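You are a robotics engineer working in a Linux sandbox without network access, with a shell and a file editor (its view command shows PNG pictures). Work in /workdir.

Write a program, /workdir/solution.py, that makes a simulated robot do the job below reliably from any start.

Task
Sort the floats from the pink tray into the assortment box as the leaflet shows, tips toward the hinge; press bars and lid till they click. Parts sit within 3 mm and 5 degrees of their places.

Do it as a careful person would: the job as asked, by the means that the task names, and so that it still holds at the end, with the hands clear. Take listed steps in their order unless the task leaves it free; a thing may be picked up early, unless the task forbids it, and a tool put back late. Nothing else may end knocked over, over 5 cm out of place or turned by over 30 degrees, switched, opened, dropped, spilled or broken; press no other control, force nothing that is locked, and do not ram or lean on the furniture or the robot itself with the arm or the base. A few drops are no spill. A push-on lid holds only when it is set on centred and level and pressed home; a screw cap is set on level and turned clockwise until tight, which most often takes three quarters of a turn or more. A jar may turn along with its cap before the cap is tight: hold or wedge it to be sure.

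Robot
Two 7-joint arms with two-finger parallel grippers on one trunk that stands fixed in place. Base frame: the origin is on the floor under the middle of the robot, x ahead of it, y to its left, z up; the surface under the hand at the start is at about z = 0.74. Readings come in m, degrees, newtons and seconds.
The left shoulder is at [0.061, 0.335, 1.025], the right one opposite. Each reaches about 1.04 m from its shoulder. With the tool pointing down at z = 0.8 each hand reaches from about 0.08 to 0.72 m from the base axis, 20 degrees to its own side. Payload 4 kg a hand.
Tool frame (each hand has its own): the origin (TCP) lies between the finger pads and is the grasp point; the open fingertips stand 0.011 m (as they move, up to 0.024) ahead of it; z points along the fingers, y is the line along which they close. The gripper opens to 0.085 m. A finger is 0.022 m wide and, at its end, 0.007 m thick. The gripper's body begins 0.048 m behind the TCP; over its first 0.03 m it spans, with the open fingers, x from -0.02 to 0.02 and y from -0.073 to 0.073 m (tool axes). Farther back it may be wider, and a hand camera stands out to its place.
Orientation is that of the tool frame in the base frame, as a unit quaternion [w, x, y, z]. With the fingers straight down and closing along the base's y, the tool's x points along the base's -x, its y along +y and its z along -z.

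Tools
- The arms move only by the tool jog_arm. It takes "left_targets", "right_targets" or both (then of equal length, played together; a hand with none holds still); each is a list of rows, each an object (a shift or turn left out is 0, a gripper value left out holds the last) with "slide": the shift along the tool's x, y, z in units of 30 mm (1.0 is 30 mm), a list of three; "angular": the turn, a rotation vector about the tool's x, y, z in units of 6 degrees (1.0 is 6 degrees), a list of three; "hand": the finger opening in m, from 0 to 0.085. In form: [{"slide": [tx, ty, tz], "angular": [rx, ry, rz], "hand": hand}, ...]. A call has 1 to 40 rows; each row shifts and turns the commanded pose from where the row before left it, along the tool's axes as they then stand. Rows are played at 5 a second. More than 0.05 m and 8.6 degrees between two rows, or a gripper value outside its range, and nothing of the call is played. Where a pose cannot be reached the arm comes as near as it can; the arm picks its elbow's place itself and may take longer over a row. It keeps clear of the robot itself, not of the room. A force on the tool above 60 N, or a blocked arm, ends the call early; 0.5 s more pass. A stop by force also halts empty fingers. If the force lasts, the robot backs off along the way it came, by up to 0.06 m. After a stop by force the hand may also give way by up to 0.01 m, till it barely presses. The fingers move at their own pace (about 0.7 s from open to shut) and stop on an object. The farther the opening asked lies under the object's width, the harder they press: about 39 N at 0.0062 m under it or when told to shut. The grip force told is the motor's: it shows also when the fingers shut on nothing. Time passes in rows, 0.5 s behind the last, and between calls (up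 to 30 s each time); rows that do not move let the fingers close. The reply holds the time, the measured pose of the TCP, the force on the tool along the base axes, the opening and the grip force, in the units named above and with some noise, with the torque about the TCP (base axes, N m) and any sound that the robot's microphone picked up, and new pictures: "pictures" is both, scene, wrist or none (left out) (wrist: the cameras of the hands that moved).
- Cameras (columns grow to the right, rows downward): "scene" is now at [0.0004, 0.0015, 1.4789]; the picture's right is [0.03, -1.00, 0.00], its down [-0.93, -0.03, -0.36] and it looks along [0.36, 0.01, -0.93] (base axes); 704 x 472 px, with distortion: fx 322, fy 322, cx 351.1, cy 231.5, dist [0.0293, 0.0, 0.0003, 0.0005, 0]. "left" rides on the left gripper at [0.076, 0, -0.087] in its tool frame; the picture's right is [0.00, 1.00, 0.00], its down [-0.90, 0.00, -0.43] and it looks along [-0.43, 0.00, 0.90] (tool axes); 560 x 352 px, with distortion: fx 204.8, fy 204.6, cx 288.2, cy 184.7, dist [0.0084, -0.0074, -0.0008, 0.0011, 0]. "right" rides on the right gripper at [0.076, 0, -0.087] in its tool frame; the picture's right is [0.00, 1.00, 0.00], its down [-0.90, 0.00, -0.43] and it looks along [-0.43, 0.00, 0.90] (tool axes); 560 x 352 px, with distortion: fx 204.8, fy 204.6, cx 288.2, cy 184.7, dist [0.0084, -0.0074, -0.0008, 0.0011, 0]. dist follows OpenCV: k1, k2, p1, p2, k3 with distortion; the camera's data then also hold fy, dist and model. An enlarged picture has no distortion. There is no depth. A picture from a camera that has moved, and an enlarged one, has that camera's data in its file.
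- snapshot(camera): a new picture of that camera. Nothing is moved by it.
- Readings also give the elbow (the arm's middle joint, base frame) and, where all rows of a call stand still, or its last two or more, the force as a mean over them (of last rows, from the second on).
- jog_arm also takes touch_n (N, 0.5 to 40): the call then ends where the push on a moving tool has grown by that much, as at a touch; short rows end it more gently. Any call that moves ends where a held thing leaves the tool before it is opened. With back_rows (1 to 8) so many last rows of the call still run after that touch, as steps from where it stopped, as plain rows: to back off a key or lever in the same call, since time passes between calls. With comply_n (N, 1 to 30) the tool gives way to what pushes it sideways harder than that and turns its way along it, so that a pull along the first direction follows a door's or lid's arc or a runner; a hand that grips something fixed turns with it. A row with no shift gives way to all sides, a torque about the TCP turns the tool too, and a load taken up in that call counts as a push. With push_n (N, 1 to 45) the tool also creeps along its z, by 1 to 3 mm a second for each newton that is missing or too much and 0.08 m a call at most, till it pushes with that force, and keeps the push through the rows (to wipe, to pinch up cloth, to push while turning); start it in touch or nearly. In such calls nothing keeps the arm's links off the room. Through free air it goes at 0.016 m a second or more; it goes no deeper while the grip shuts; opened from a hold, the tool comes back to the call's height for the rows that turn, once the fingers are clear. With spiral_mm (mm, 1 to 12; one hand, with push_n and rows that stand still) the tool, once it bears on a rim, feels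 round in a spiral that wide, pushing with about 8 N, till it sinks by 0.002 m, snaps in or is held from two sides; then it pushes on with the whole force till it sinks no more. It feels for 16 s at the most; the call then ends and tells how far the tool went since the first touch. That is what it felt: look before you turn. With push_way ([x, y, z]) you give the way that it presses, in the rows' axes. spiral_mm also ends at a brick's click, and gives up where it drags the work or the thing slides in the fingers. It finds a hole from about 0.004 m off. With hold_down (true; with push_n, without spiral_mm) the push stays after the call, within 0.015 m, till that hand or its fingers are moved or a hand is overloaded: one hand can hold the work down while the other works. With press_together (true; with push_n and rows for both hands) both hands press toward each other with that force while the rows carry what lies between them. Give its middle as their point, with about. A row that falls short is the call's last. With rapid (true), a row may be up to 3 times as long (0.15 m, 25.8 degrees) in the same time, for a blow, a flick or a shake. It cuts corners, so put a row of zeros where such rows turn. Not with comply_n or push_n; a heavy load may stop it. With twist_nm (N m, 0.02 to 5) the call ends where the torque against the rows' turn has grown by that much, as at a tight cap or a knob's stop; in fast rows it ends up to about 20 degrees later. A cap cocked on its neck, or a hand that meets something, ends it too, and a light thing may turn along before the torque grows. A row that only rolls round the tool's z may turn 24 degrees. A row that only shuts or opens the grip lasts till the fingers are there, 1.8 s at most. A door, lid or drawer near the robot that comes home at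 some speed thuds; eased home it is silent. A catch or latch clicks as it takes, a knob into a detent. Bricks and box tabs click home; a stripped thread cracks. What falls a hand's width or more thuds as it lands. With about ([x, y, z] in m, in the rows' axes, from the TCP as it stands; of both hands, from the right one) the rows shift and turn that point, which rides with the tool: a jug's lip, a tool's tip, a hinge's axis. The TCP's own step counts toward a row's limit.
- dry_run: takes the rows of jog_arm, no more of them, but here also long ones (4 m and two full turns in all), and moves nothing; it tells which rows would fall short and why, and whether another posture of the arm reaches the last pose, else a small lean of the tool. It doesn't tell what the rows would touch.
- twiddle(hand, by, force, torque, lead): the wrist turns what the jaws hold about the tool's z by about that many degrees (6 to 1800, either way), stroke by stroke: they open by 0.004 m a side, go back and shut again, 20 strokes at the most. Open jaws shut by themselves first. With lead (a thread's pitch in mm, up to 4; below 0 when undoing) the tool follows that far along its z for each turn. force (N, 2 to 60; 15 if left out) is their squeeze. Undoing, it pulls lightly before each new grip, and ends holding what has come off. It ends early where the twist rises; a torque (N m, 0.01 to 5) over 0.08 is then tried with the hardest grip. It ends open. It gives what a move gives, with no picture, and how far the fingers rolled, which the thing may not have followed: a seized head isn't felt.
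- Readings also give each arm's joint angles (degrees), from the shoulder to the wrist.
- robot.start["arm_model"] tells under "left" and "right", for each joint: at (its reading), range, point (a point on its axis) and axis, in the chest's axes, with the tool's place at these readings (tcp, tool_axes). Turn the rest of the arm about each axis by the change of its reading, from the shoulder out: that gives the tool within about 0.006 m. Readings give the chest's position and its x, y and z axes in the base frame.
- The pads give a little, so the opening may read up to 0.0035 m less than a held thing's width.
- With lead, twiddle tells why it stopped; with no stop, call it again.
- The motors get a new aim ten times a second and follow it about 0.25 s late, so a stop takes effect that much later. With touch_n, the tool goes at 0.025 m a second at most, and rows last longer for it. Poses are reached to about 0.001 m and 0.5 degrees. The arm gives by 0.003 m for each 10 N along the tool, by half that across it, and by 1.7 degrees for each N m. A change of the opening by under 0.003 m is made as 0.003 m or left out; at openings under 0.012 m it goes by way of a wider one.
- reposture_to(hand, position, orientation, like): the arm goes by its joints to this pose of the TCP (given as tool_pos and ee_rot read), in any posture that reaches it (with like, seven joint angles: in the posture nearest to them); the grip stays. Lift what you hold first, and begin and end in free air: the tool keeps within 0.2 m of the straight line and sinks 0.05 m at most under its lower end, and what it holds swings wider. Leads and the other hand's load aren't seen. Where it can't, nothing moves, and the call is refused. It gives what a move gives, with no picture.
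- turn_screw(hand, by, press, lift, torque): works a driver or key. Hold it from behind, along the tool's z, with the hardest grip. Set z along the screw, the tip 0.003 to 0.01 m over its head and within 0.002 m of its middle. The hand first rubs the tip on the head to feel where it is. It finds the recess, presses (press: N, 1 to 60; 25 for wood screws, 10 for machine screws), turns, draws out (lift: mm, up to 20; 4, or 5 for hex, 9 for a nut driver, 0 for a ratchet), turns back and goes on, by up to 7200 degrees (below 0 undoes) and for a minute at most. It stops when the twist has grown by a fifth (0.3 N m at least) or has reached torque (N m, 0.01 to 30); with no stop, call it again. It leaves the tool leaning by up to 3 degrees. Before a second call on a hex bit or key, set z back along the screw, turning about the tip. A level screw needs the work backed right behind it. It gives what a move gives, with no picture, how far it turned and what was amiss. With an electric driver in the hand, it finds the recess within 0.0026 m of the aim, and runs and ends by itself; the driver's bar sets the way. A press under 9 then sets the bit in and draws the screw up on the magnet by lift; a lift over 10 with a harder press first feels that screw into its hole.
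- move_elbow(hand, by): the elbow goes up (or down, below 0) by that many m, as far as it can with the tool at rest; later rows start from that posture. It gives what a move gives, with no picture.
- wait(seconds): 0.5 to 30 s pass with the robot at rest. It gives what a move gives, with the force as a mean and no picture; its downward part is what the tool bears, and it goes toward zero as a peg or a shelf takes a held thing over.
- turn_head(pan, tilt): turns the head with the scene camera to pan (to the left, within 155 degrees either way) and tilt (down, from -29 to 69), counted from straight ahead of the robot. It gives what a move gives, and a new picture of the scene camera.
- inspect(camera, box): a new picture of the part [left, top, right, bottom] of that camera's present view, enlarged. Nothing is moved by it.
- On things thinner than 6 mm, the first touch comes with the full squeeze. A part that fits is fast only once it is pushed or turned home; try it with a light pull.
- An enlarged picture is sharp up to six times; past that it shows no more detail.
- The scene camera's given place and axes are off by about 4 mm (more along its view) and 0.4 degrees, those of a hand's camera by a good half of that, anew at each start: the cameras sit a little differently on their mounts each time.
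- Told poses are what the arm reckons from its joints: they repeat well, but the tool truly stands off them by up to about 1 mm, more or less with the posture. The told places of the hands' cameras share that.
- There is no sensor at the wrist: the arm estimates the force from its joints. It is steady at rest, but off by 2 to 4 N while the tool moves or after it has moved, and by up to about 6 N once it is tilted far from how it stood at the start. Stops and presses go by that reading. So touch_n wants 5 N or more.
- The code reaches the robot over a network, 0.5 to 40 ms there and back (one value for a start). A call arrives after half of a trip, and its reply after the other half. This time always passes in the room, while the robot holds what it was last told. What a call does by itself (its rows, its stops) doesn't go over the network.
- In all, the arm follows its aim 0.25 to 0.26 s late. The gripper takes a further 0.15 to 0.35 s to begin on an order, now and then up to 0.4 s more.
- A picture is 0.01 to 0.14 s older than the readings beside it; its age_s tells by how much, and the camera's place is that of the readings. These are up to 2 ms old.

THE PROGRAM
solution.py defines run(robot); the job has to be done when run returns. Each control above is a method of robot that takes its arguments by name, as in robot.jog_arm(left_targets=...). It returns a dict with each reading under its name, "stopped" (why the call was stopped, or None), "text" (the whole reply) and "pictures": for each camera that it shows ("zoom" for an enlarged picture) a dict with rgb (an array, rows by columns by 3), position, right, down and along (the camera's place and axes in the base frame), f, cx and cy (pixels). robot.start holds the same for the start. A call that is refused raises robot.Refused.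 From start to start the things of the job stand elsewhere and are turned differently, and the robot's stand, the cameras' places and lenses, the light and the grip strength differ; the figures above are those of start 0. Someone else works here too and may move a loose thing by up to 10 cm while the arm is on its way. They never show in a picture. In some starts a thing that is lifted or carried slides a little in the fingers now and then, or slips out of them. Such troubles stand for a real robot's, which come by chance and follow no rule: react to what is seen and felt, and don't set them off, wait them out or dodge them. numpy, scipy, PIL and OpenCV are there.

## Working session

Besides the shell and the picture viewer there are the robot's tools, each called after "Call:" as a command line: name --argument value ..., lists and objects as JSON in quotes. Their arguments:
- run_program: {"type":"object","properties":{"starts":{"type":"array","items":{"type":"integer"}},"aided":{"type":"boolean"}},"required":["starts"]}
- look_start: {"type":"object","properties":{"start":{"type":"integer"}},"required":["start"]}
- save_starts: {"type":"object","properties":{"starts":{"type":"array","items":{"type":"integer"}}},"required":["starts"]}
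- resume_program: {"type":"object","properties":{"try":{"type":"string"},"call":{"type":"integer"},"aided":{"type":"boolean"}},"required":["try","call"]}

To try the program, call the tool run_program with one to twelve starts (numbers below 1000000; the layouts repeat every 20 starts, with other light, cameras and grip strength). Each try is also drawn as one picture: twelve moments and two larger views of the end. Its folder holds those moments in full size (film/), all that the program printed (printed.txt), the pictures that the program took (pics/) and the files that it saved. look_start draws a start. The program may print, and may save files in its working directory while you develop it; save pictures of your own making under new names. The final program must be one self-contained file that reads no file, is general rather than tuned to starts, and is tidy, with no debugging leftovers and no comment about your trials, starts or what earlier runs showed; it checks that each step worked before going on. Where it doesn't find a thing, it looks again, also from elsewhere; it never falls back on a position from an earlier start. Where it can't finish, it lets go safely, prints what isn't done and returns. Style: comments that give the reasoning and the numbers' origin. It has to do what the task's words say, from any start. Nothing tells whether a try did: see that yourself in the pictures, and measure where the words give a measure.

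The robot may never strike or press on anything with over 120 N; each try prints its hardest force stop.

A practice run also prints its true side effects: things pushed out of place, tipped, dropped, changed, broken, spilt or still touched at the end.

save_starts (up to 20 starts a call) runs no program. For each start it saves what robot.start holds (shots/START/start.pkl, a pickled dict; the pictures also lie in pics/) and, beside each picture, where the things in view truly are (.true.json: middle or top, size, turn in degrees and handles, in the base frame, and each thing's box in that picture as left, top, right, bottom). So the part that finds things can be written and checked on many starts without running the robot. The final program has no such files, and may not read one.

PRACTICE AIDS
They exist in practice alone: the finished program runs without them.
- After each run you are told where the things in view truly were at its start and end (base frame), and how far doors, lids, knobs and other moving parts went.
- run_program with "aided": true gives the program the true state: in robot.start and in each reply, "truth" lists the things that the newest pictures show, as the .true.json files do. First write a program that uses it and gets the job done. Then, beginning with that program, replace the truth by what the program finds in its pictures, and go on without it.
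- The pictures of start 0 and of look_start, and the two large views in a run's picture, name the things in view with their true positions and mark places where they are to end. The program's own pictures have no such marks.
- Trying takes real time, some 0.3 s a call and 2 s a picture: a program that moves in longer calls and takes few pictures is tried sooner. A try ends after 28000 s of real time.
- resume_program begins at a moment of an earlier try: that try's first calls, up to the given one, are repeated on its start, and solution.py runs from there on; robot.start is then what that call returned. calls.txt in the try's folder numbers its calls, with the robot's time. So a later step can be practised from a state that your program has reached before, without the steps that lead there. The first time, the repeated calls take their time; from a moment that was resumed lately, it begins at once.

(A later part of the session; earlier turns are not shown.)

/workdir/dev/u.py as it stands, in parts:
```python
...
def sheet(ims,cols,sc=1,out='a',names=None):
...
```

View /workdir/pics/ends.png

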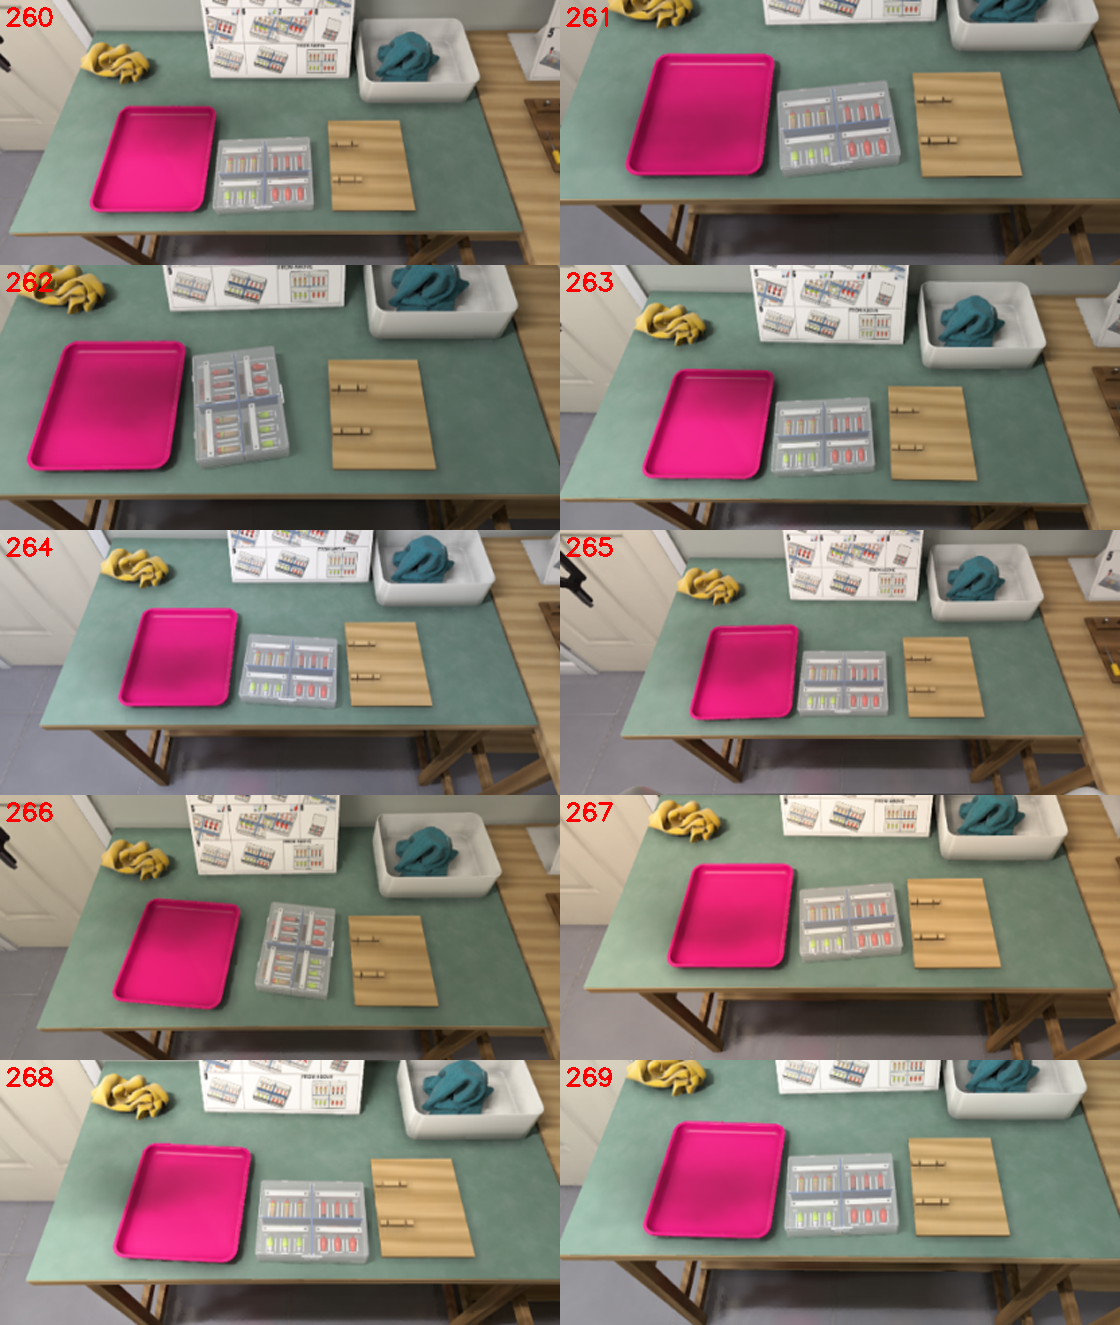

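Call:
run_program --starts '[270,271,272,273,274,275,276,277,278,279]'

```text
start 270: the program ran to its end; ended at 1792 s after 1032 calls; force stops 0; side effects: none; picture: runs/063_start270/film.png
truly, at the start (base frame, m): assortment box middle [0.456, 0.007, 0.757], turned -5.0 degrees; big wooden float middle [0.558, 0.181, 0.751], turned -9.0 degrees; big wooden float middle [0.562, 0.291, 0.751], turned 10.0 degrees; big wooden float middle [0.385, 0.187, 0.751], turned -171.0 degrees; big pink float middle [0.559, 0.236, 0.75], turned 168.0 degrees; big pink float middle [0.564, 0.346, 0.75], turned -9.0 degrees; big pink float middle [0.388, 0.243, 0.75], turned 5.0 degrees; big lime float middle [0.478, 0.349, 0.751], turned 175.0 degrees; big lime float middle [0.39, 0.297, 0.751], turned 176.0 degrees; big lime float middle [0.391, 0.353, 0.751], turned -18.0 degrees; big orange float middle [0.474, 0.294, 0.753], turned -5.0 degrees; big orange float middle [0.47, 0.185, 0.753], turned -15.0 degrees; big orange float middle [0.472, 0.239, 0.753], turned 12.0 degrees; long divider middle [0.472, -0.195, 0.761], turned 0.0 degrees; short divider middle [0.472, -0.235, 0.761], turned 0.0 degrees; keeper bar middle [0.462, -0.49, 0.746], turned 170.0 degrees
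truly, at the end (base frame, m): assortment box middle [0.462, 0.013, 0.757], turned -4.0 degrees; big wooden float middle [0.436, 0.053, 0.75], turned 86.0 degrees; big wooden float middle [0.375, 0.057, 0.75], turned 87.0 degrees; big wooden float middle [0.405, 0.054, 0.75], turned 86.0 degrees; big pink float middle [0.491, 0.048, 0.749], turned 87.0 degrees; big pink float middle [0.523, 0.047, 0.749], turned 87.0 degrees; big pink float middle [0.553, 0.045, 0.749], turned 86.0 degrees; big lime float middle [0.432, -0.029, 0.75], turned 88.0 degrees; big lime float middle [0.401, -0.028, 0.75], turned 86.0 degrees; big lime float middle [0.369, -0.026, 0.75], turned 86.0 degrees; big orange float middle [0.486, -0.031, 0.752], turned 85.0 degrees; big orange float middle [0.548, -0.035, 0.752], turned 86.0 degrees; big orange float middle [0.517, -0.032, 0.752], turned 87.0 degrees; long divider middle [0.461, 0.013, 0.756], turned 176.0 degrees; short divider middle [0.461, 0.013, 0.756], turned -94.0 degrees; keeper bar middle [0.407, 0.079, 0.763], turned -4.0 degrees
Trying again: the short divider has slipped from the fingers.
Trying again: the keeper bar does not go down into its place.
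Trying again: the keeper bar does not go down into its place.
The box is filled and shut.

start 271: the program ran to its end; ended at 1109 s after 636 calls; force stops 0; side effects: none; picture: runs/063_start271/film.png
truly, at the start (base frame, m): assortment box middle [0.326, 0.073, 0.757], turned -84.0 degrees; big wooden float middle [0.475, 0.281, 0.751], turned -8.0 degrees; big wooden float middle [0.477, 0.391, 0.751], turned 12.0 degrees; big wooden float middle [0.302, 0.284, 0.751], turned -170.0 degrees; big pink float middle [0.475, 0.336, 0.75], turned 169.0 degrees; big pink float middle [0.478, 0.446, 0.75], turned -8.0 degrees; big pink float middle [0.304, 0.339, 0.75], turned 6.0 degrees; big lime float middle [0.392, 0.447, 0.751], turned 176.0 degrees; big lime float middle [0.305, 0.394, 0.751], turned 177.0 degrees; big lime float middle [0.305, 0.449, 0.751], turned -17.0 degrees; big orange float middle [0.389, 0.392, 0.753], turned -4.0 degrees; big orange float middle [0.387, 0.283, 0.753], turned -14.0 degrees; big orange float middle [0.404, 0.336, 0.753], turned 40.0 degrees; long divider middle [0.372, -0.095, 0.761], turned 0.0 degrees; short divider middle [0.372, -0.135, 0.761], turned 0.0 degrees; keeper bar middle [0.309, -0.323, 0.746], turned 158.0 degrees
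truly, at the end (base frame, m): assortment box middle [0.332, 0.069, 0.757], turned -83.0 degrees; big wooden float middle [0.367, 0.101, 0.75], turned 9.0 degrees; big wooden float middle [0.36, 0.163, 0.75], turned 7.0 degrees; big wooden float middle [0.364, 0.133, 0.75], turned 7.0 degrees; big pink float middle [0.372, 0.047, 0.749], turned 7.0 degrees; big pink float middle [0.377, 0.016, 0.749], turned 7.0 degrees; big pink float middle [0.38, -0.016, 0.749], turned 7.0 degrees; big lime float middle [0.282, 0.122, 0.75], turned 6.0 degrees; big lime float middle [0.285, 0.091, 0.75], turned 7.0 degrees; big lime float middle [0.278, 0.154, 0.75], turned 7.0 degrees; big orange float middle [0.3, -0.023, 0.752], turned 6.0 degrees; big orange float middle [0.297, 0.007, 0.752], turned 6.0 degrees; big orange float middle [0.293, 0.038, 0.752], turned 7.0 degrees; long divider middle [0.332, 0.07, 0.756], turned 97.0 degrees; short divider middle [0.332, 0.07, 0.756], turned 7.0 degrees; keeper bar middle [0.4, 0.018, 0.763], turned 97.0 degrees
The box is filled and shut.

start 272: the program ran to its end; ended at 1122 s after 669 calls; force stops 0; side effects: none; picture: runs/063_start272/film.png
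truly, at the start (base frame, m): assortment box middle [0.453, -0.001, 0.757], turned -88.0 degrees; big wooden float middle [0.573, 0.182, 0.751], turned -7.0 degrees; big wooden float middle [0.573, 0.293, 0.751], turned 13.0 degrees; big wooden float middle [0.401, 0.182, 0.751], turned -169.0 degrees; big pink float middle [0.573, 0.238, 0.75], turned 170.0 degrees; big pink float middle [0.573, 0.347, 0.75], turned -7.0 degrees; big pink float middle [0.401, 0.238, 0.75], turned 7.0 degrees; big lime float middle [0.488, 0.347, 0.751], turned 177.0 degrees; big lime float middle [0.402, 0.292, 0.751], turned 178.0 degrees; big lime float middle [0.4, 0.348, 0.751], turned -16.0 degrees; big orange float middle [0.485, 0.293, 0.753], turned -3.0 degrees; big orange float middle [0.485, 0.183, 0.753], turned -13.0 degrees; big orange float middle [0.485, 0.237, 0.753], turned 14.0 degrees; long divider middle [0.472, -0.195, 0.761], turned 0.0 degrees; short divider middle [0.472, -0.235, 0.761], turned 0.0 degrees; keeper bar middle [0.459, -0.415, 0.746], turned -163.0 degrees
truly, at the end (base frame, m): assortment box middle [0.456, 0.008, 0.757], turned -88.0 degrees; big wooden float middle [0.496, 0.036, 0.75], turned 3.0 degrees; big wooden float middle [0.493, 0.098, 0.75], turned 2.0 degrees; big wooden float middle [0.494, 0.067, 0.75], turned 0.0 degrees; big pink float middle [0.495, -0.019, 0.749], turned 2.0 degrees; big pink float middle [0.496, -0.049, 0.749], turned 1.0 degrees; big pink float middle [0.497, -0.081, 0.749], turned 1.0 degrees; big lime float middle [0.409, 0.097, 0.75], turned 2.0 degrees; big lime float middle [0.411, 0.034, 0.75], turned 2.0 degrees; big lime float middle [0.412, 0.065, 0.75], turned 2.0 degrees; big orange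 float middle [0.415, -0.019, 0.752], turned 2.0 degrees; big orange float middle [0.416, -0.05, 0.752], turned 2.0 degrees; big orange float middle [0.417, -0.082, 0.752], turned 4.0 degrees; long divider middle [0.457, 0.009, 0.756], turned -88.0 degrees; short divider middle [0.457, 0.009, 0.756], turned 2.0 degrees; keeper bar middle [0.517, 0.069, 0.763], turned 92.0 degrees
The box is filled and shut.

start 273: the program ran to its end; ended at 1075 s after 604 calls; force stops 0; side effects: none; picture: runs/063_start273/film.png
truly, at the start (base frame, m): assortment box middle [0.485, 0.049, 0.757], turned -2.0 degrees; big wooden float middle [0.623, 0.232, 0.751], turned -7.0 degrees; big wooden float middle [0.623, 0.343, 0.751], turned 13.0 degrees; big wooden float middle [0.451, 0.232, 0.751], turned -169.0 degrees; big pink float middle [0.623, 0.288, 0.75], turned 170.0 degrees; big pink float middle [0.623, 0.397, 0.75], turned -7.0 degrees; big pink float middle [0.451, 0.288, 0.75], turned 7.0 degrees; big lime float middle [0.538, 0.397, 0.751], turned 177.0 degrees; big lime float middle [0.452, 0.342, 0.751], turned 178.0 degrees; big lime float middle [0.45, 0.398, 0.751], turned -16.0 degrees; big orange float middle [0.535, 0.343, 0.753], turned -3.0 degrees; big orange float middle [0.535, 0.233, 0.753], turned -13.0 degrees; big orange float middle [0.507, 0.297, 0.753], turned -82.0 degrees; long divider middle [0.522, -0.145, 0.761], turned 0.0 degrees; short divider middle [0.522, -0.185, 0.761], turned 0.0 degrees; keeper bar middle [0.4, -0.322, 0.754], turned 87.0 degrees
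truly, at the end (base frame, m): assortment box middle [0.492, 0.051, 0.757], turned -2.0 degrees; big wooden float middle [0.435, 0.092, 0.75], turned 88.0 degrees; big wooden float middle [0.403, 0.093, 0.75], turned 88.0 degrees; big wooden float middle [0.466, 0.091, 0.75], turned 88.0 degrees; big pink float middle [0.52, 0.088, 0.749], turned 88.0 degrees; big pink float middle [0.552, 0.087, 0.749], turned 87.0 degrees; big pink float middle [0.582, 0.085, 0.749], turned 88.0 degrees; big lime float middle [0.432, 0.009, 0.75], turned 89.0 degrees; big lime float middle [0.463, 0.008, 0.75], turned 87.0 degrees; big lime float middle [0.4, 0.011, 0.75], turned 87.0 degrees; big orange float middle [0.547, 0.007, 0.752], turned 87.0 degrees; big orange float middle [0.516, 0.009, 0.752], turned 89.0 degrees; big orange float middle [0.58, 0.006, 0.752], turned 89.0 degrees; long divider middle [0.491, 0.052, 0.756], turned 178.0 degrees; short divider middle [0.492, 0.052, 0.756], turned 88.0 degrees; keeper bar middle [0.549, 0.024, 0.763], turned 178.0 degrees
The box is filled and shut.

start 274: the program ran to its end; ended at 1429 s after 824 calls; force stops 0; side effects: none; picture: runs/063_start274/film.png
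truly, at the start (base frame, m): assortment box middle [0.331, 0.045, 0.757], turned -89.0 degrees; big wooden float middle [0.473, 0.232, 0.751], turned -7.0 degrees; big wooden float middle [0.473, 0.343, 0.751], turned 13.0 degrees; big wooden float middle [0.301, 0.232, 0.751], turned -169.0 degrees; big pink float middle [0.473, 0.288, 0.75], turned 170.0 degrees; big pink float middle [0.473, 0.397, 0.75], turned -7.0 degrees; big pink float middle [0.301, 0.288, 0.75], turned 7.0 degrees; big lime float middle [0.388, 0.397, 0.751], turned 177.0 degrees; big lime float middle [0.302, 0.342, 0.751], turned 178.0 degrees; big lime float middle [0.3, 0.398, 0.751], turned -16.0 degrees; big orange float middle [0.385, 0.343, 0.753], turned -3.0 degrees; big orange float middle [0.385, 0.233, 0.753], turned -13.0 degrees; big orange float middle [0.385, 0.287, 0.753], turned 14.0 degrees; long divider middle [0.372, -0.145, 0.761], turned 0.0 degrees; short divider middle [0.372, -0.185, 0.761], turned 0.0 degrees; keeper bar middle [0.261, -0.353, 0.746], turned 161.0 degrees
truly, at the end (base frame, m): assortment box middle [0.333, 0.046, 0.757], turned -89.0 degrees; big wooden float middle [0.371, 0.106, 0.75], turned 4.0 degrees; big wooden float middle [0.369, 0.137, 0.75], turned 1.0 degrees; big wooden float middle [0.372, 0.074, 0.75], turned 1.0 degrees; big pink float middle [0.371, 0.02, 0.749], turned 1.0 degrees; big pink float middle [0.371, -0.013, 0.749], turned 1.0 degrees; big pink float middle [0.373, -0.044, 0.749], turned 2.0 degrees; big lime float middle [0.288, 0.071, 0.75], turned 2.0 degrees; big lime float middle [0.288, 0.102, 0.75], turned 1.0 degrees; big lime float middle [0.287, 0.135, 0.75], turned 1.0 degrees; big orange float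 middle [0.291, 0.018, 0.752], turned 0.0 degrees; big orange float middle [0.293, -0.013, 0.752], turned 2.0 degrees; big orange float middle [0.293, -0.045, 0.752], turned 2.0 degrees; long divider middle [0.334, 0.045, 0.756], turned 91.0 degrees; short divider middle [0.334, 0.045, 0.756], turned 1.0 degrees; keeper bar middle [0.307, 0.104, 0.763], turned -89.0 degrees
Trying again: the lime float does not go down into its place.
Trying again: the keeper bar has slipped from the fingers.
Trying again: the keeper bar is no longer where it was.
Trying again: the keeper bar has slipped from the fingers.
The box is filled and shut.

start 275: the program ran to its end; ended at 1468 s after 820 calls; force stops 0; side effects: none; picture: runs/063_start275/film.png
truly, at the start (base frame, m): assortment box middle [0.536, -0.013, 0.757], turned -17.0 degrees; big wooden float middle [0.623, 0.182, 0.751], turned -7.0 degrees; big wooden float middle [0.623, 0.293, 0.751], turned 13.0 degrees; big wooden float middle [0.451, 0.182, 0.751], turned -169.0 degrees; big pink float middle [0.623, 0.238, 0.75], turned 170.0 degrees; big pink float middle [0.623, 0.347, 0.75], turned -7.0 degrees; big pink float middle [0.451, 0.238, 0.75], turned 7.0 degrees; big lime float middle [0.538, 0.347, 0.751], turned 177.0 degrees; big lime float middle [0.452, 0.292, 0.751], turned 178.0 degrees; big lime float middle [0.45, 0.348, 0.751], turned -16.0 degrees; big orange float middle [0.504, 0.286, 0.753], turned 85.0 degrees; big orange float middle [0.535, 0.183, 0.753], turned -13.0 degrees; big orange float middle [0.535, 0.237, 0.753], turned 14.0 degrees; long divider middle [0.522, -0.195, 0.761], turned 0.0 degrees; short divider middle [0.522, -0.235, 0.761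], turned 0.0 degrees; keeper bar middle [0.528, -0.392, 0.75], turned -161.0 degrees
truly, at the end (base frame, m): assortment box middle [0.54, -0.011, 0.757], turned -16.0 degrees; big wooden float middle [0.525, 0.033, 0.75], turned 74.0 degrees; big wooden float middle [0.464, 0.051, 0.75], turned 74.0 degrees; big wooden float middle [0.494, 0.042, 0.75], turned 73.0 degrees; big pink float middle [0.577, 0.017, 0.749], turned 73.0 degrees; big pink float middle [0.607, 0.008, 0.749], turned 73.0 degrees; big pink float middle [0.636, -0.001, 0.749], turned 74.0 degrees; big lime float middle [0.471, -0.036, 0.75], turned 73.0 degrees; big lime float middle [0.502, -0.046, 0.75], turned 73.0 degrees; big lime float middle [0.441, -0.027, 0.75], turned 76.0 degrees; big orange float middle [0.553, -0.059, 0.752], turned 76.0 degrees; big orange float middle [0.583, -0.069, 0.752], turned 74.0 degrees; big orange float middle [0.613, -0.077, 0.752], turned 75.0 degrees; long divider middle [0.54, -0.011, 0.756], turned -16.0 degrees; short divider middle [0.541, -0.011, 0.756], turned 74.0 degrees; keeper bar middle [0.589, -0.052, 0.763], turned -16.0 degrees
Trying again: the keeper bar has slipped from the fingers.
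Trying again: the keeper bar does not go down into its place.
Trying again: the fingers have not caught the keeper bar.
The box is filled and shut.

start 276: the program ran to its end; ended at 1092 s after 634 calls; force stops 0; side effects: none; picture: runs/063_start276/film.png
truly, at the start (base frame, m): assortment box middle [0.43, 0.029, 0.757], turned -83.0 degrees; big wooden float middle [0.573, 0.232, 0.751], turned -7.0 degrees; big wooden float middle [0.573, 0.343, 0.751], turned 13.0 degrees; big wooden float middle [0.401, 0.232, 0.751], turned -169.0 degrees; big pink float middle [0.573, 0.288, 0.75], turned 170.0 degrees; big pink float middle [0.573, 0.397, 0.75], turned -7.0 degrees; big pink float middle [0.401, 0.288, 0.75], turned 7.0 degrees; big lime float middle [0.488, 0.397, 0.751], turned 177.0 degrees; big lime float middle [0.402, 0.342, 0.751], turned 178.0 degrees; big lime float middle [0.4, 0.398, 0.751], turned -16.0 degrees; big orange float middle [0.501, 0.339, 0.753], turned -106.0 degrees; big orange float middle [0.485, 0.233, 0.753], turned -13.0 degrees; big orange float middle [0.485, 0.287, 0.753], turned 14.0 degrees; long divider middle [0.472, -0.145, 0.761], turned 0.0 degrees; short divider middle [0.472, -0.185, 0.761], turned 0.0 degrees; keeper bar middle [0.449, -0.35, 0.746], turned -169.0 degrees
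truly, at the end (base frame, m): assortment box middle [0.431, 0.036, 0.757], turned -84.0 degrees; big wooden float middle [0.467, 0.066, 0.75], turned 8.0 degrees; big wooden float middle [0.462, 0.13, 0.75], turned 7.0 degrees; big wooden float middle [0.463, 0.098, 0.75], turned 6.0 degrees; big pink float middle [0.473, 0.013, 0.749], turned 6.0 degrees; big pink float middle [0.475, -0.019, 0.749], turned 6.0 degrees; big pink float middle [0.479, -0.05, 0.749], turned 7.0 degrees; big lime float middle [0.381, 0.089, 0.75], turned 8.0 degrees; big lime float middle [0.386, 0.058, 0.75], turned 8.0 degrees; big lime float middle [0.378, 0.12, 0.75], turned 8.0 degrees; big orange float middle [0.4, -0.057, 0.752], turned 8.0 degrees; big orange float middle [0.391, 0.005, 0.752], turned 7.0 degrees; big orange float middle [0.397, -0.026, 0.752], turned 6.0 degrees; long divider middle [0.432, 0.035, 0.756], turned -84.0 degrees; short divider middle [0.432, 0.036, 0.756], turned 6.0 degrees; keeper bar middle [0.486, 0.101, 0.763], turned 96.0 degrees
The box is filled and shut.

start 277: the program ran to its end; ended at 968 s after 559 calls; force stops 0; side effects: none; picture: runs/063_start277/film.png
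truly, at the start (base frame, m): assortment box middle [0.451, 0.044, 0.757], turned -87.0 degrees; big wooden float middle [0.573, 0.232, 0.751], turned -7.0 degrees; big wooden float middle [0.573, 0.343, 0.751], turned 13.0 degrees; big wooden float middle [0.401, 0.232, 0.751], turned -169.0 degrees; big pink float middle [0.573, 0.288, 0.75], turned 170.0 degrees; big pink float middle [0.573, 0.397, 0.75], turned -7.0 degrees; big pink float middle [0.401, 0.288, 0.75], turned 7.0 degrees; big lime float middle [0.488, 0.397, 0.751], turned 177.0 degrees; big lime float middle [0.402, 0.342, 0.751], turned 178.0 degrees; big lime float middle [0.4, 0.398, 0.751], turned -16.0 degrees; big orange float middle [0.485, 0.343, 0.753], turned -3.0 degrees; big orange float middle [0.485, 0.233, 0.753], turned -13.0 degrees; big orange float middle [0.485, 0.287, 0.753], turned 14.0 degrees; long divider middle [0.472, -0.145, 0.761], turned 0.0 degrees; short divider middle [0.472, -0.185, 0.761], turned 0.0 degrees; keeper bar middle [0.377, -0.424, 0.746], turned 83.0 degrees
truly, at the end (base frame, m): assortment box middle [0.456, 0.053, 0.757], turned -87.0 degrees; big wooden float middle [0.494, 0.083, 0.75], turned 4.0 degrees; big wooden float middle [0.489, 0.145, 0.75], turned 3.0 degrees; big wooden float middle [0.493, 0.114, 0.75], turned 2.0 degrees; big pink float middle [0.496, 0.028, 0.749], turned 3.0 degrees; big pink float middle [0.496, -0.004, 0.749], turned 2.0 degrees; big pink float middle [0.499, -0.034, 0.749], turned 3.0 degrees; big lime float middle [0.407, 0.14, 0.75], turned 3.0 degrees; big lime float middle [0.41, 0.077, 0.75], turned 4.0 degrees; big lime float middle [0.41, 0.108, 0.75], turned 4.0 degrees; big orange float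 middle [0.416, 0.024, 0.752], turned 2.0 degrees; big orange float middle [0.418, -0.007, 0.752], turned 1.0 degrees; big orange float middle [0.419, -0.038, 0.752], turned 2.0 degrees; long divider middle [0.457, 0.054, 0.756], turned -87.0 degrees; short divider middle [0.457, 0.054, 0.756], turned 3.0 degrees; keeper bar middle [0.515, 0.115, 0.763], turned -87.0 degrees
The box is filled and shut.

start 278: the program ran to its end; ended at 1458 s after 844 calls; force stops 0; side effects: none; picture: runs/063_start278/film.png
truly, at the start (base frame, m): assortment box middle [0.361, -0.006, 0.757], turned -89.0 degrees; big wooden float middle [0.523, 0.183, 0.751], turned -7.0 degrees; big wooden float middle [0.523, 0.293, 0.751], turned 13.0 degrees; big wooden float middle [0.35, 0.183, 0.751], turned -169.0 degrees; big pink float middle [0.523, 0.238, 0.75], turned 170.0 degrees; big pink float middle [0.523, 0.348, 0.75], turned -7.0 degrees; big pink float middle [0.351, 0.238, 0.75], turned 7.0 degrees; big lime float middle [0.438, 0.348, 0.751], turned 177.0 degrees; big lime float middle [0.352, 0.293, 0.751], turned 178.0 degrees; big lime float middle [0.35, 0.348, 0.751], turned -16.0 degrees; big orange float middle [0.435, 0.293, 0.753], turned -3.0 degrees; big orange float middle [0.435, 0.183, 0.753], turned -13.0 degrees; big orange float middle [0.453, 0.238, 0.753], turned 108.0 degrees; long divider middle [0.42, -0.191, 0.761], turned 1.0 degrees; short divider middle [0.42, -0.231, 0.761], turned 1.0 degrees; keeper bar middle [0.524, -0.431, 0.746], turned -154.0 degrees
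truly, at the end (base frame, m): assortment box middle [0.366, 0.002, 0.757], turned -89.0 degrees; big wooden float middle [0.406, 0.03, 0.75], turned 2.0 degrees; big wooden float middle [0.403, 0.092, 0.75], turned 0.0 degrees; big wooden float middle [0.405, 0.061, 0.75], turned 2.0 degrees; big pink float middle [0.404, -0.025, 0.749], turned 1.0 degrees; big pink float middle [0.404, -0.056, 0.749], turned 2.0 degrees; big pink float middle [0.405, -0.088, 0.749], turned 1.0 degrees; big lime float middle [0.321, 0.059, 0.75], turned 2.0 degrees; big lime float middle [0.322, 0.028, 0.75], turned 2.0 degrees; big lime float middle [0.321, 0.091, 0.75], turned 1.0 degrees; big orange float middle [0.324, -0.057, 0.752], turned 1.0 degrees; big orange float middle [0.324, -0.088, 0.752], turned 0.0 degrees; big orange float middle [0.324, -0.026, 0.752], turned 1.0 degrees; long divider middle [0.367, 0.002, 0.756], turned -89.0 degrees; short divider middle [0.367, 0.002, 0.756], turned 1.0 degrees; keeper bar middle [0.427, 0.061, 0.763], turned -89.0 degrees
Trying again: the keeper bar is no longer where it was.
Trying again: the keeper bar has slipped from the fingers.
Trying again: the keeper bar does not go down into its place.
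The box is filled and shut.

start 279: the program ran to its end; ended at 2122 s after 1090 calls; force stops 0; side effects: none; picture: runs/063_start279/film.png
truly, at the start (base frame, m): assortment box middle [0.468, 0.03, 0.757], turned 17.0 degrees; big wooden float middle [0.573, 0.233, 0.751], turned -7.0 degrees; big wooden float middle [0.573, 0.343, 0.751], turned 13.0 degrees; big wooden float middle [0.4, 0.233, 0.751], turned -169.0 degrees; big pink float middle [0.573, 0.288, 0.75], turned 170.0 degrees; big pink float middle [0.573, 0.398, 0.75], turned -7.0 degrees; big pink float middle [0.401, 0.288, 0.75], turned 7.0 degrees; big lime float middle [0.488, 0.398, 0.751], turned 177.0 degrees; big lime float middle [0.402, 0.343, 0.751], turned 178.0 degrees; big lime float middle [0.4, 0.398, 0.751], turned -16.0 degrees; big orange float middle [0.499, 0.342, 0.753], turned -122.0 degrees; big orange float middle [0.485, 0.233, 0.753], turned -13.0 degrees; big orange float middle [0.485, 0.287, 0.753], turned 14.0 degrees; long divider middle [0.477, -0.138, 0.761], turned -3.0 degrees; short divider middle [0.475, -0.178, 0.761], turned -3.0 degrees; keeper bar middle [0.41, -0.21, 0.754], turned -6.0 degrees
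truly, at the end (base frame, m): assortment box middle [0.469, 0.032, 0.757], turned 17.0 degrees; big wooden float middle [0.432, 0.061, 0.75], turned 107.0 degrees; big wooden float middle [0.372, 0.042, 0.75], turned 108.0 degrees; big wooden float middle [0.403, 0.052, 0.75], turned 108.0 degrees; big pink float middle [0.484, 0.076, 0.749], turned 108.0 degrees; big pink float middle [0.514, 0.085, 0.749], turned 108.0 degrees; big pink float middle [0.544, 0.094, 0.749], turned 107.0 degrees; big lime float middle [0.427, -0.027, 0.75], turned 108.0 degrees; big lime float middle [0.457, -0.019, 0.75], turned 107.0 degrees; big lime float middle [0.396, -0.037, 0.75], turned 106.0 degrees; big orange float middle [0.537, 0.008, 0.752], turned 106.0 degrees; big orange float middle [0.48, 0.347, 0.753], turned -14.0 degrees; big orange float middle [0.507, -0.001, 0.752], turned 105.0 degrees; long divider middle [0.469, 0.032, 0.756], turned -162.0 degrees; short divider middle [0.469, 0.032, 0.756], turned 107.0 degrees; keeper bar middle [0.41, -0.21, 0.754], turned -6.0 degrees
Trying again: the fingers have not caught the orange float.
Trying again: the fingers have not caught the orange float.
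Trying again: the fingers have not caught the orange float.
Trying again: there was no room to take the orange float.
Trying again: there was no room to take the orange float.
Trying again: there was no room to take the orange float.
Trying again: there was no room to take the orange float.
Trying again: there was no room to take the orange float.
Trying again: there was no room to take the orange float.
Trying again: there was no room to take the orange float.
Trying again: there was no room to take the orange float.
Trying again: there was no room to take the orange float.
Trying again: there was no room to take the orange float.
Trying again: no loose orange float is to be seen.
Giving up: a step keeps failing.
Not done: orange float, keeper bar, keeper bar, keeper bar, keeper bar, lid
```

```bash
cd /workdir && ls runs/063_start279 runs/063_start279/pics | grep -v json | head -400 | tr '\n' ' '; echo; tail -5 runs/063_start279/calls.txt | cut -c1-200; cat dev/hook.py
```

```text
runs/063_start279: calls.txt film film.png pics printed.txt solution.py  runs/063_start279/pics: 000_left.png 000_right.png 000_scene.png 003_zoom.png 007_zoom.png 008_scene.png 009_zoom.png 010_zoom.png 011_zoom.png 014_zoom.png 018_zoom.png 024_zoom.png 028_zoom.png 040_zoom.png 041_zoom.png 065_zoom.png 067_zoom.png 076_zoom.png 077_zoom.png 1006_zoom.png 1008_zoom.png 1013_zoom.png 1018_scene.png 1019_zoom.png 1020_zoom.png 1021_zoom.png 1024_zoom.png 1028_zoom.png 1032_zoom.png 1036_zoom.png 1040_zoom.png 1044_zoom.png 1049_zoom.png 1053_zoom.png 1055_zoom.png 1057_zoom.png 1064_zoom.png 1068_zoom.png 1081_zoom.png 1083_zoom.png 1088_zoom.png 1090_scene.png 1091_zoom.png 1092_zoom.png 1093_zoom.png 1097_zoom.png 1099_zoom.png 1101_zoom.png 1103_zoom.png 1107_zoom.png 1110_zoom.png 1113_zoom.png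 1115_zoom.png 1117_zoom.png 1119_zoom.png 1123_zoom.png 1125_zoom.png 1127_zoom.png 1129_zoom.png 1134_zoom.png 1136_zoom.png 1141_zoom.png 1150_zoom.png 117_zoom.png 130_zoom.png 142_zoom.png 144_zoom.png 149_zoom.png 161_zoom.png 162_zoom.png 176_zoom.png 179_zoom.png 183_zoom.png 190_zoom.png 191_zoom.png 204_zoom.png 210_zoom.png 212_zoom.png 225_zoom.png 226_zoom.png 238_zoom.png 243_zoom.png 246_zoom.png 254_zoom.png 255_zoom.png 265_zoom.png 271_zoom.png 273_zoom.png 283_zoom.png 284_zoom.png 299_zoom.png 305_zoom.png 310_zoom.png 320_zoom.png 321_zoom.png 330_zoom.png 335_zoom.png 337_zoom.png 347_zoom.png 348_zoom.png 360_zoom.png 362_zoom.png 364_zoom.png 366_zoom.png 368_zoom.png 373_zoom.png 380_zoom.png 384_zoom.png 388_zoom.png 395_zoom.png 396_zoom.png 407_zoom.png 411_zoom.png 416_zoom.png 426_zoom.png 427_zoom.png 437_zoom.png 441_zoom.png 443_zoom.png 456_zoom.png 457_zoom.png 467_zoom.png 470_zoom.png 472_zoom.png 480_zoom.png 481_zoom.png 491_zoom.png 496_zoom.png 500_zoom.png 515_zoom.png 517_zoom.png 520_zoom.png 527_zoom.png 529_zoom.png 532_zoom.png 549_zoom.png 551_zoom.png 557_zoom.png 559_scene.png 560_zoom.png 561_zoom.png 562_zoom.png 564_zoom.png 566_zoom.png 582_zoom.png 584_zoom.png 587_zoom.png 591_scene.png 592_zoom.png 593_zoom.png 594_zoom.png 596_zoom.png 598_zoom.png 600_zoom.png 611_zoom.png 614_zoom.png 617_zoom.png 619_scene.png 620_zoom.png 621_zoom.png 622_zoom.png 624_zoom.png 626_zoom.png 628_zoom.png 630_zoom.png 638_zoom.png 641_zoom.png 644_zoom.png 646_scene.png 647_zoom.png 648_zoom.png 649_zoom.png 651_zoom.png 653_zoom.png 655_zoom.png 659_zoom.png 663_zoom.png 672_zoom.png 674_zoom.png 679_zoom.png 681_scene.png 682_zoom.png 683_zoom.png 684_zoom.png 688_zoom.png 690_zoom.png 692_zoom.png 694_zoom.png 699_zoom.png 702_zoom.png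 711_zoom.png 715_zoom.png 720_zoom.png 722_scene.png 723_zoom.png 724_zoom.png 725_zoom.png 729_zoom.png 733_zoom.png 737_zoom.png 739_zoom.png 741_zoom.png 744_zoom.png 746_zoom.png 757_zoom.png 759_zoom.png 764_zoom.png 769_scene.png 770_zoom.png 771_zoom.png 772_zoom.png 776_zoom.png 780_zoom.png 784_zoom.png 788_zoom.png 792_zoom.png 796_zoom.png 800_zoom.png 803_zoom.png 811_zoom.png 816_zoom.png 821_zoom.png 825_scene.png 826_zoom.png 827_zoom.png 828_zoom.png 832_zoom.png 835_zoom.png 839_zoom.png 843_zoom.png 847_zoom.png 852_zoom.png 857_zoom.png 863_zoom.png 865_zoom.png 874_zoom.png 878_zoom.png 883_zoom.png 886_scene.png 887_zoom.png 888_zoom.png 889_zoom.png 893_zoom.png 897_zoom.png 901_zoom.png 906_zoom.png 911_zoom.png 915_zoom.png 919_zoom.png 921_zoom.png 926_zoom.png 929_zoom.png 938_zoom.png 942_zoom.png 947_zoom.png 951_scene.png 952_zoom.png 953_zoom.png 954_zoom.png 958_zoom.png 962_zoom.png 966_zoom.png 970_zoom.png 974_zoom.png 979_zoom.png 982_zoom.png 986_zoom.png 988_zoom.png 993_zoom.png 995_zoom.png 
1086 2115.1 s jog_arm
1087 2116.8 s jog_arm
1088 2116.8 s inspect
1089 2118.2 s jog_arm
1090 2121.7 s jog_arm


import pickle as _pk, sys as _sys, time as _time, builtins as _b
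_n=[0]; _truth=[None]; _J=[None]; _log=open('log.txt','w',buffering=1); _t0=_time.time()
def print(*a,**k):
    _b.print(*a,file=_log)
    if str(a[0]).startswith(('Trying','Giving','Not done','The ')): _b.print(*a)
np.set_printoptions(suppress=True,precision=1,linewidth=170)
def P(p): return '(%s|%s)'%(' '.join('%.1f'%v for v in p.p/MM),' '.join('%.1f'%v for v in rotvec(p.R)))
def T(t): return '%s%s %s %.2f'%(t.part.name if t.part else 'box','' if getattr(t.part,'fallen',1) else '*',P(t.pose),t.score)
def dump(name,view,**kw):
    _n[0]+=1; name='v%03d_%s'%(_n[0],name); view.name=name
    d=dict(png=cv2.imencode('.png',view.rgb.clip(0,255).astype(np.uint8))[1],told=(view.pose.p,view.pose.R),pose=(view.pose.p,view.pose.R),focal=view.focal,centre=view.centre,truth=_truth[0])
    if hasattr(view,'tool'): kw['tool']=view.tool
    if _J[0].bench.box: kw['box']=_J[0].bench.box
    for k,v in kw.items(): d[k]=('P',v.p,v.R) if isinstance(v,Pose) else v
    _pk.dump(d,open(name+'.pkl','wb')); print('  view',name)
_calls=[0]
class _R:
    def __init__(s,r): s.r=r; s.start=r.start; s.Refused=r.Refused
    def __getattr__(s,k):
        def f(**a):
            _calls[0]+=1; r=getattr(s.r,k)(**a)
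            if r.get('truth') and r.get('pictures'): _truth[0]=r['truth']
            if k=='inspect' and a['camera']=='scene': dump('scene',View(r['pictures']['zoom']))
            if k=='move_elbow': print('   elbow',r[a['hand']+'_joint angles'],r[a['hand']+'_tool_pos'],r['t'])
            return r
        return f
_jog=Arm.jog
def _j(self,rows,**o):
    try: return _jog(self,rows,**o)
    finally:
        r=self.reply
        print('   jog#%d'%_calls[0],self.side[0],len(rows),o or '','t%.0f'%r['t'],self.pose.p/MM,'y%.0f'%self.pose.yaw,'w%.1f'%(self.width/MM),'g%.0f'%self.read('finger_force'),'F',self.read('contact_force'),'j',self.joints[[0,1,2,6]].astype(int),(r.get('stopped') or '').replace('the force on the tool changed by as much as was asked; the commanded pose now lies on the row\'s line, as far along as the tool got','touch'),r.get('heard') or '')
Arm.jog=_j
_look=Arm.look
def _l(self,pts):
    v=_look(self,pts); dump(_sys._getframe(1).f_code.co_name,v,held=self.held if self.part else None,part=self.part and self.part.name,width=self.width); return v
Arm.look=_l
def _wrap(owner,name,after,before=None):
    f=owner[name] if isinstance(owner,dict) else getattr(owner,name)
    def g(*a,**k):
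        s=before(*a) if before else None
        r=f(*a,**k)
        if after: after(r,s,*a)
        return r
    if isinstance(owner,dict): owner[name]=g
    else: setattr(owner,name,g)
def _true(t):
    c=[q for q in _truth[0] or [] if (t.part.name if t.part else 'box') in q['name']]
    if not c: return ''
    q=min(c,key=lambda q:norm(np.array(q['centre'])-t.pose.p)); return 'err %s %.0f'%((t.pose.p-q['centre'])/MM,wrap(t.pose.yaw-q['yaw'],180))
def _fit(r,s,*a):
    c=_sys._getframe(2).f_code.co_name
    if c in('pick','measure_load'): print('  fit',c,T(r),'d',P(a[2].inv()@r.pose),_true(r))
    if c=='check_side':
        e=a[2].inv()@r.pose; x=''
        if _truth[0] and any(r.part.name in q['name'] for q in _truth[0]) and any('box' in q['name'] for q in _truth[0]):
            b=[q for q in _truth[0] if 'box' in q['name']][0]; q=min([q for q in _truth[0] if r.part.name in q['name']],key=lambda q:norm(np.array(q['centre'])-r.pose.p))
            x='true '+P((level((*b['centre'][:2],FLOOR),_J[0].bench.box.yaw)@_J[0].bench.box.inv()@a[2]).inv()@level(q['centre'],q['yaw']))
        print('   chk',r.part.name,P(e),'%.2f'%r.score,x)
_wrap(Float,'fit',_fit); _wrap(Block,'fit',_fit)
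_wrap(globals(),'fit_box',lambda r,s,*a:print('  fit_box',T(r),_true(r)))
_wrap(globals(),'find_tray',lambda r,s,*a:print('  tray',r and P(r)))
_wrap(Arm,'calibrate',lambda r,s,a:print('  calib',a.side,'%.2f'%r[0],P(MOUNT.inv()@r[1])))
_wrap(Bench,'note',lambda r,s,b,things,*a:[print('   seen','+' if any(t is q for q in r) else '-',T(t),_true(t)) for t in things if t.score>.42])
_wrap(Bench,'plan_grasp',lambda r,s,b,a,t,*x:_sys._getframe(2).f_code.co_name=='pick' and print('  grasp',r and (P(r.tool),round(r.opening/MM),r.firm,round(r.cost,1))))
_wrap(Bench,'plan_drag',lambda r,s,*a:print('  dragplan',r and (P(r[0]),r[1]/MM)))
_wrap(Job,'press',lambda r,s,*a:print('  press',r[0],'%.1f'%(r[1]/MM)))
_wrap(Job,'measure_load',lambda r,s,j,a:print('  load',P(a.held),'change',P(s.inv()@a.held)),lambda j,a:a.held)
for _k in ('install','close_lid','return_tray','draw_tray','clear_tray','hand_over','put_back','find_box','insert','check_box','drag','make_room'):
    _wrap(Job,_k,None,lambda j,*a,_k=_k:print('==' if _k in('install','close_lid','return_tray') else ' -',_k,*[('%d %s'%(PLACES.index(x),x.part.name) if isinstance(x,Place) else x/MM if isinstance(x,np.ndarray) else '') for x in a],'#%d real %.0f'%(_calls[0],_time.time()-_t0)))
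_init=Job.__init__
def _i(self,robot): _J[0]=self; _init(self,_R(robot))
Job.__init__=_i
_finish=Job.finish
def _f(self):
    _finish(self)
    r=self.robot.snapshot(camera='scene')
    if r.get('truth'): _pk.dump(r['truth'],open('end.pkl','wb'))
Job.finish=_f
```

View /workdir/runs/063_start279/film.png

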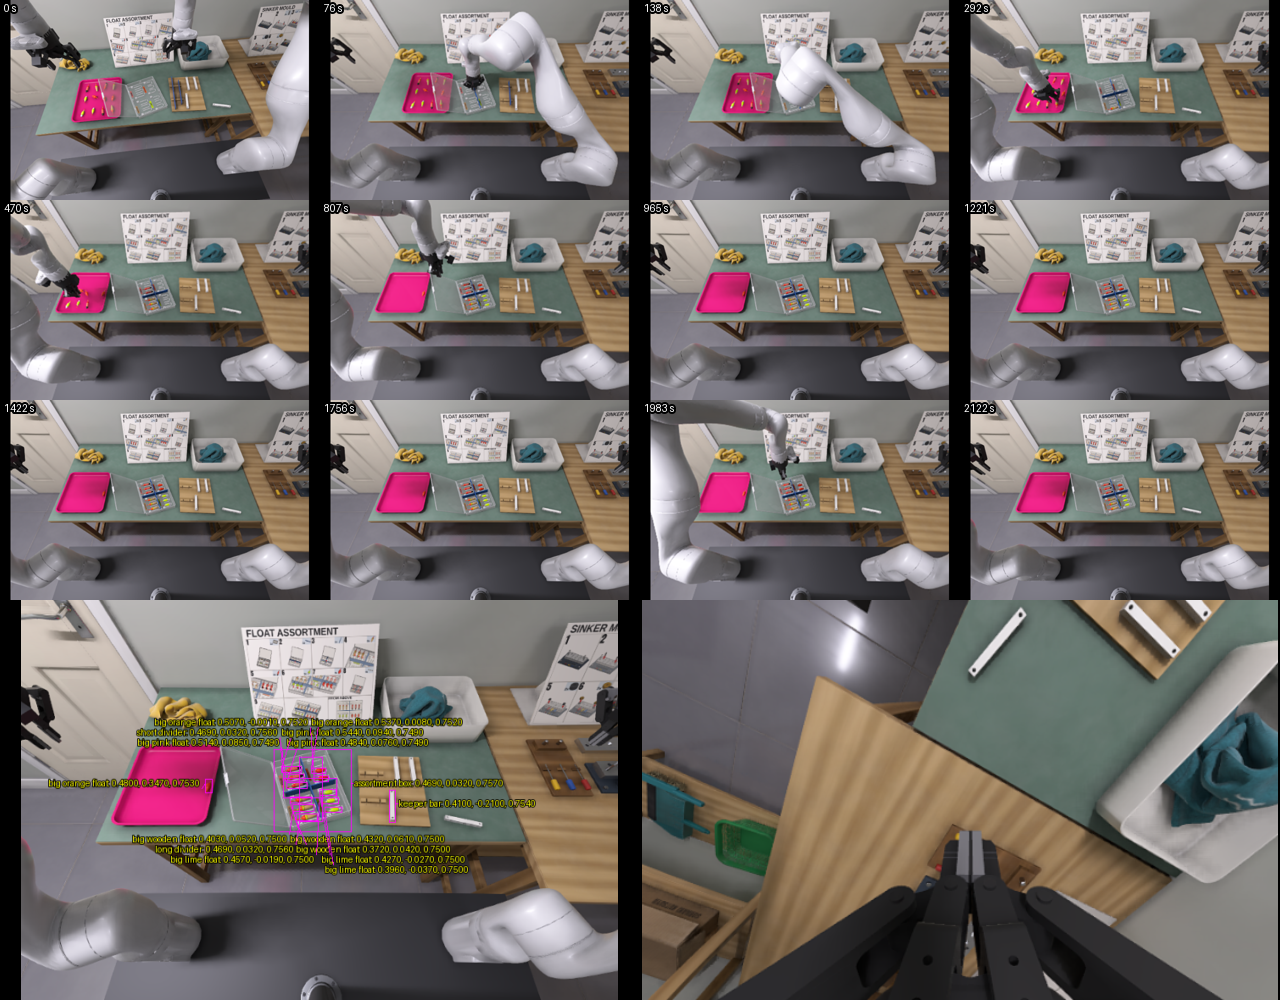

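```bash
cd /workdir/dev && cat > t_a.py <<'E'
from u import *
ns=[496,500,515,517,520,527,529,532,549,551,557,564,566,582,584,587,596,598,600,611]
sheet([cv2.imread('/workdir/runs/063_start279/pics/%03d_zoom.png'%n)[...,::-1] for n in ns],4,0.65,names=ns)
E
python3 t_a.py; sed -n 470,580p ../runs/063_start279/calls.txt | tr '\n' ';'
```

```text
470 803.5 s move_elbow;471 805.4 s jog_arm;472 805.4 s inspect;473 806.7 s move_elbow;474 807.4 s jog_arm;475 813.6 s jog_arm;476 814.5 s jog_arm;477 815.4 s jog_arm;478 815.4 s inspect;479 822.3 s jog_arm;480 822.3 s inspect;481 831.7 s jog_arm;482 832.4 s jog_arm;483 832.4 s inspect;484 835.8 s jog_arm;485 836.5 s jog_arm;486 837.6 s jog_arm;487 838.9 s jog_arm;488 839.6 s jog_arm;489 840.7 s jog_arm;490 841.4 s jog_arm;491 842.3 s jog_arm;492 843.8 s jog_arm;493 845.2 s move_elbow;494 847.7 s jog_arm;495 857.0 s jog_arm;496 857.7 s jog_arm;497 858.6 s jog_arm;498 859.5 s jog_arm;499 859.5 s inspect;500 865.6 s jog_arm;501 865.6 s inspect;502 871.1 s move_elbow;503 873.1 s jog_arm;504 878.4 s jog_arm;505 879.3 s jog_arm;506 880.2 s jog_arm;507 880.2 s inspect;508 887.6 s jog_arm;509 888.6 s turn_head;510 888.6 s inspect;511 888.6 s inspect;512 888.7 s inspect;513 907.0 s jog_arm;514 907.0 s inspect;515 912.0 s jog_arm;516 912.0 s inspect;517 915.1 s jog_arm;518 915.8 s jog_arm;519 917.0 s jog_arm;520 918.5 s jog_arm;521 919.2 s jog_arm;522 920.3 s jog_arm;523 921.0 s jog_arm;524 922.2 s jog_arm;525 923.8 s jog_arm;526 925.6 s jog_arm;527 934.2 s jog_arm;528 935.0 s jog_arm;529 935.9 s jog_arm;530 936.8 s jog_arm;531 936.8 s inspect;532 943.5 s jog_arm;533 943.5 s inspect;534 949.5 s jog_arm;535 954.8 s jog_arm;536 954.9 s inspect;537 962.3 s jog_arm;538 963.2 s jog_arm;539 964.1 s jog_arm;540 965.1 s turn_head;541 965.2 s inspect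;542 965.2 s inspect;543 965.2 s inspect;544 983.6 s jog_arm;545 983.7 s inspect;546 991.6 s jog_arm;547 991.6 s inspect;548 998.6 s jog_arm;549 998.6 s inspect;550 1001.8 s move_elbow;551 1003.9 s jog_arm;552 1004.8 s jog_arm;553 1005.7 s jog_arm;554 1010.3 s jog_arm;555 1012.0 s jog_arm;556 1013.5 s jog_arm;557 1015.1 s jog_arm;558 1021.4 s jog_arm;559 1021.4 s inspect;560 1028.2 s jog_arm;561 1029.2 s jog_arm;562 1029.2 s inspect;563 1036.5 s jog_arm;564 1041.8 s jog_arm;565 1041.8 s inspect;566 1049.1 s jog_arm;567 1050.1 s turn_head;568 1050.1 s inspect;569 1050.2 s inspect;570 1050.2 s inspect;571 1067.8 s jog_arm;572 1067.8 s inspect;573 1073.9 s jog_arm;574 1074.0 s inspect;575 1080.2 s jog_arm;576 1080.2 s inspect;577 1083.0 s jog_arm;578 1083.0 s inspect;579 1085.2 s move_elbow;580 1087.3 s jog_arm;
```

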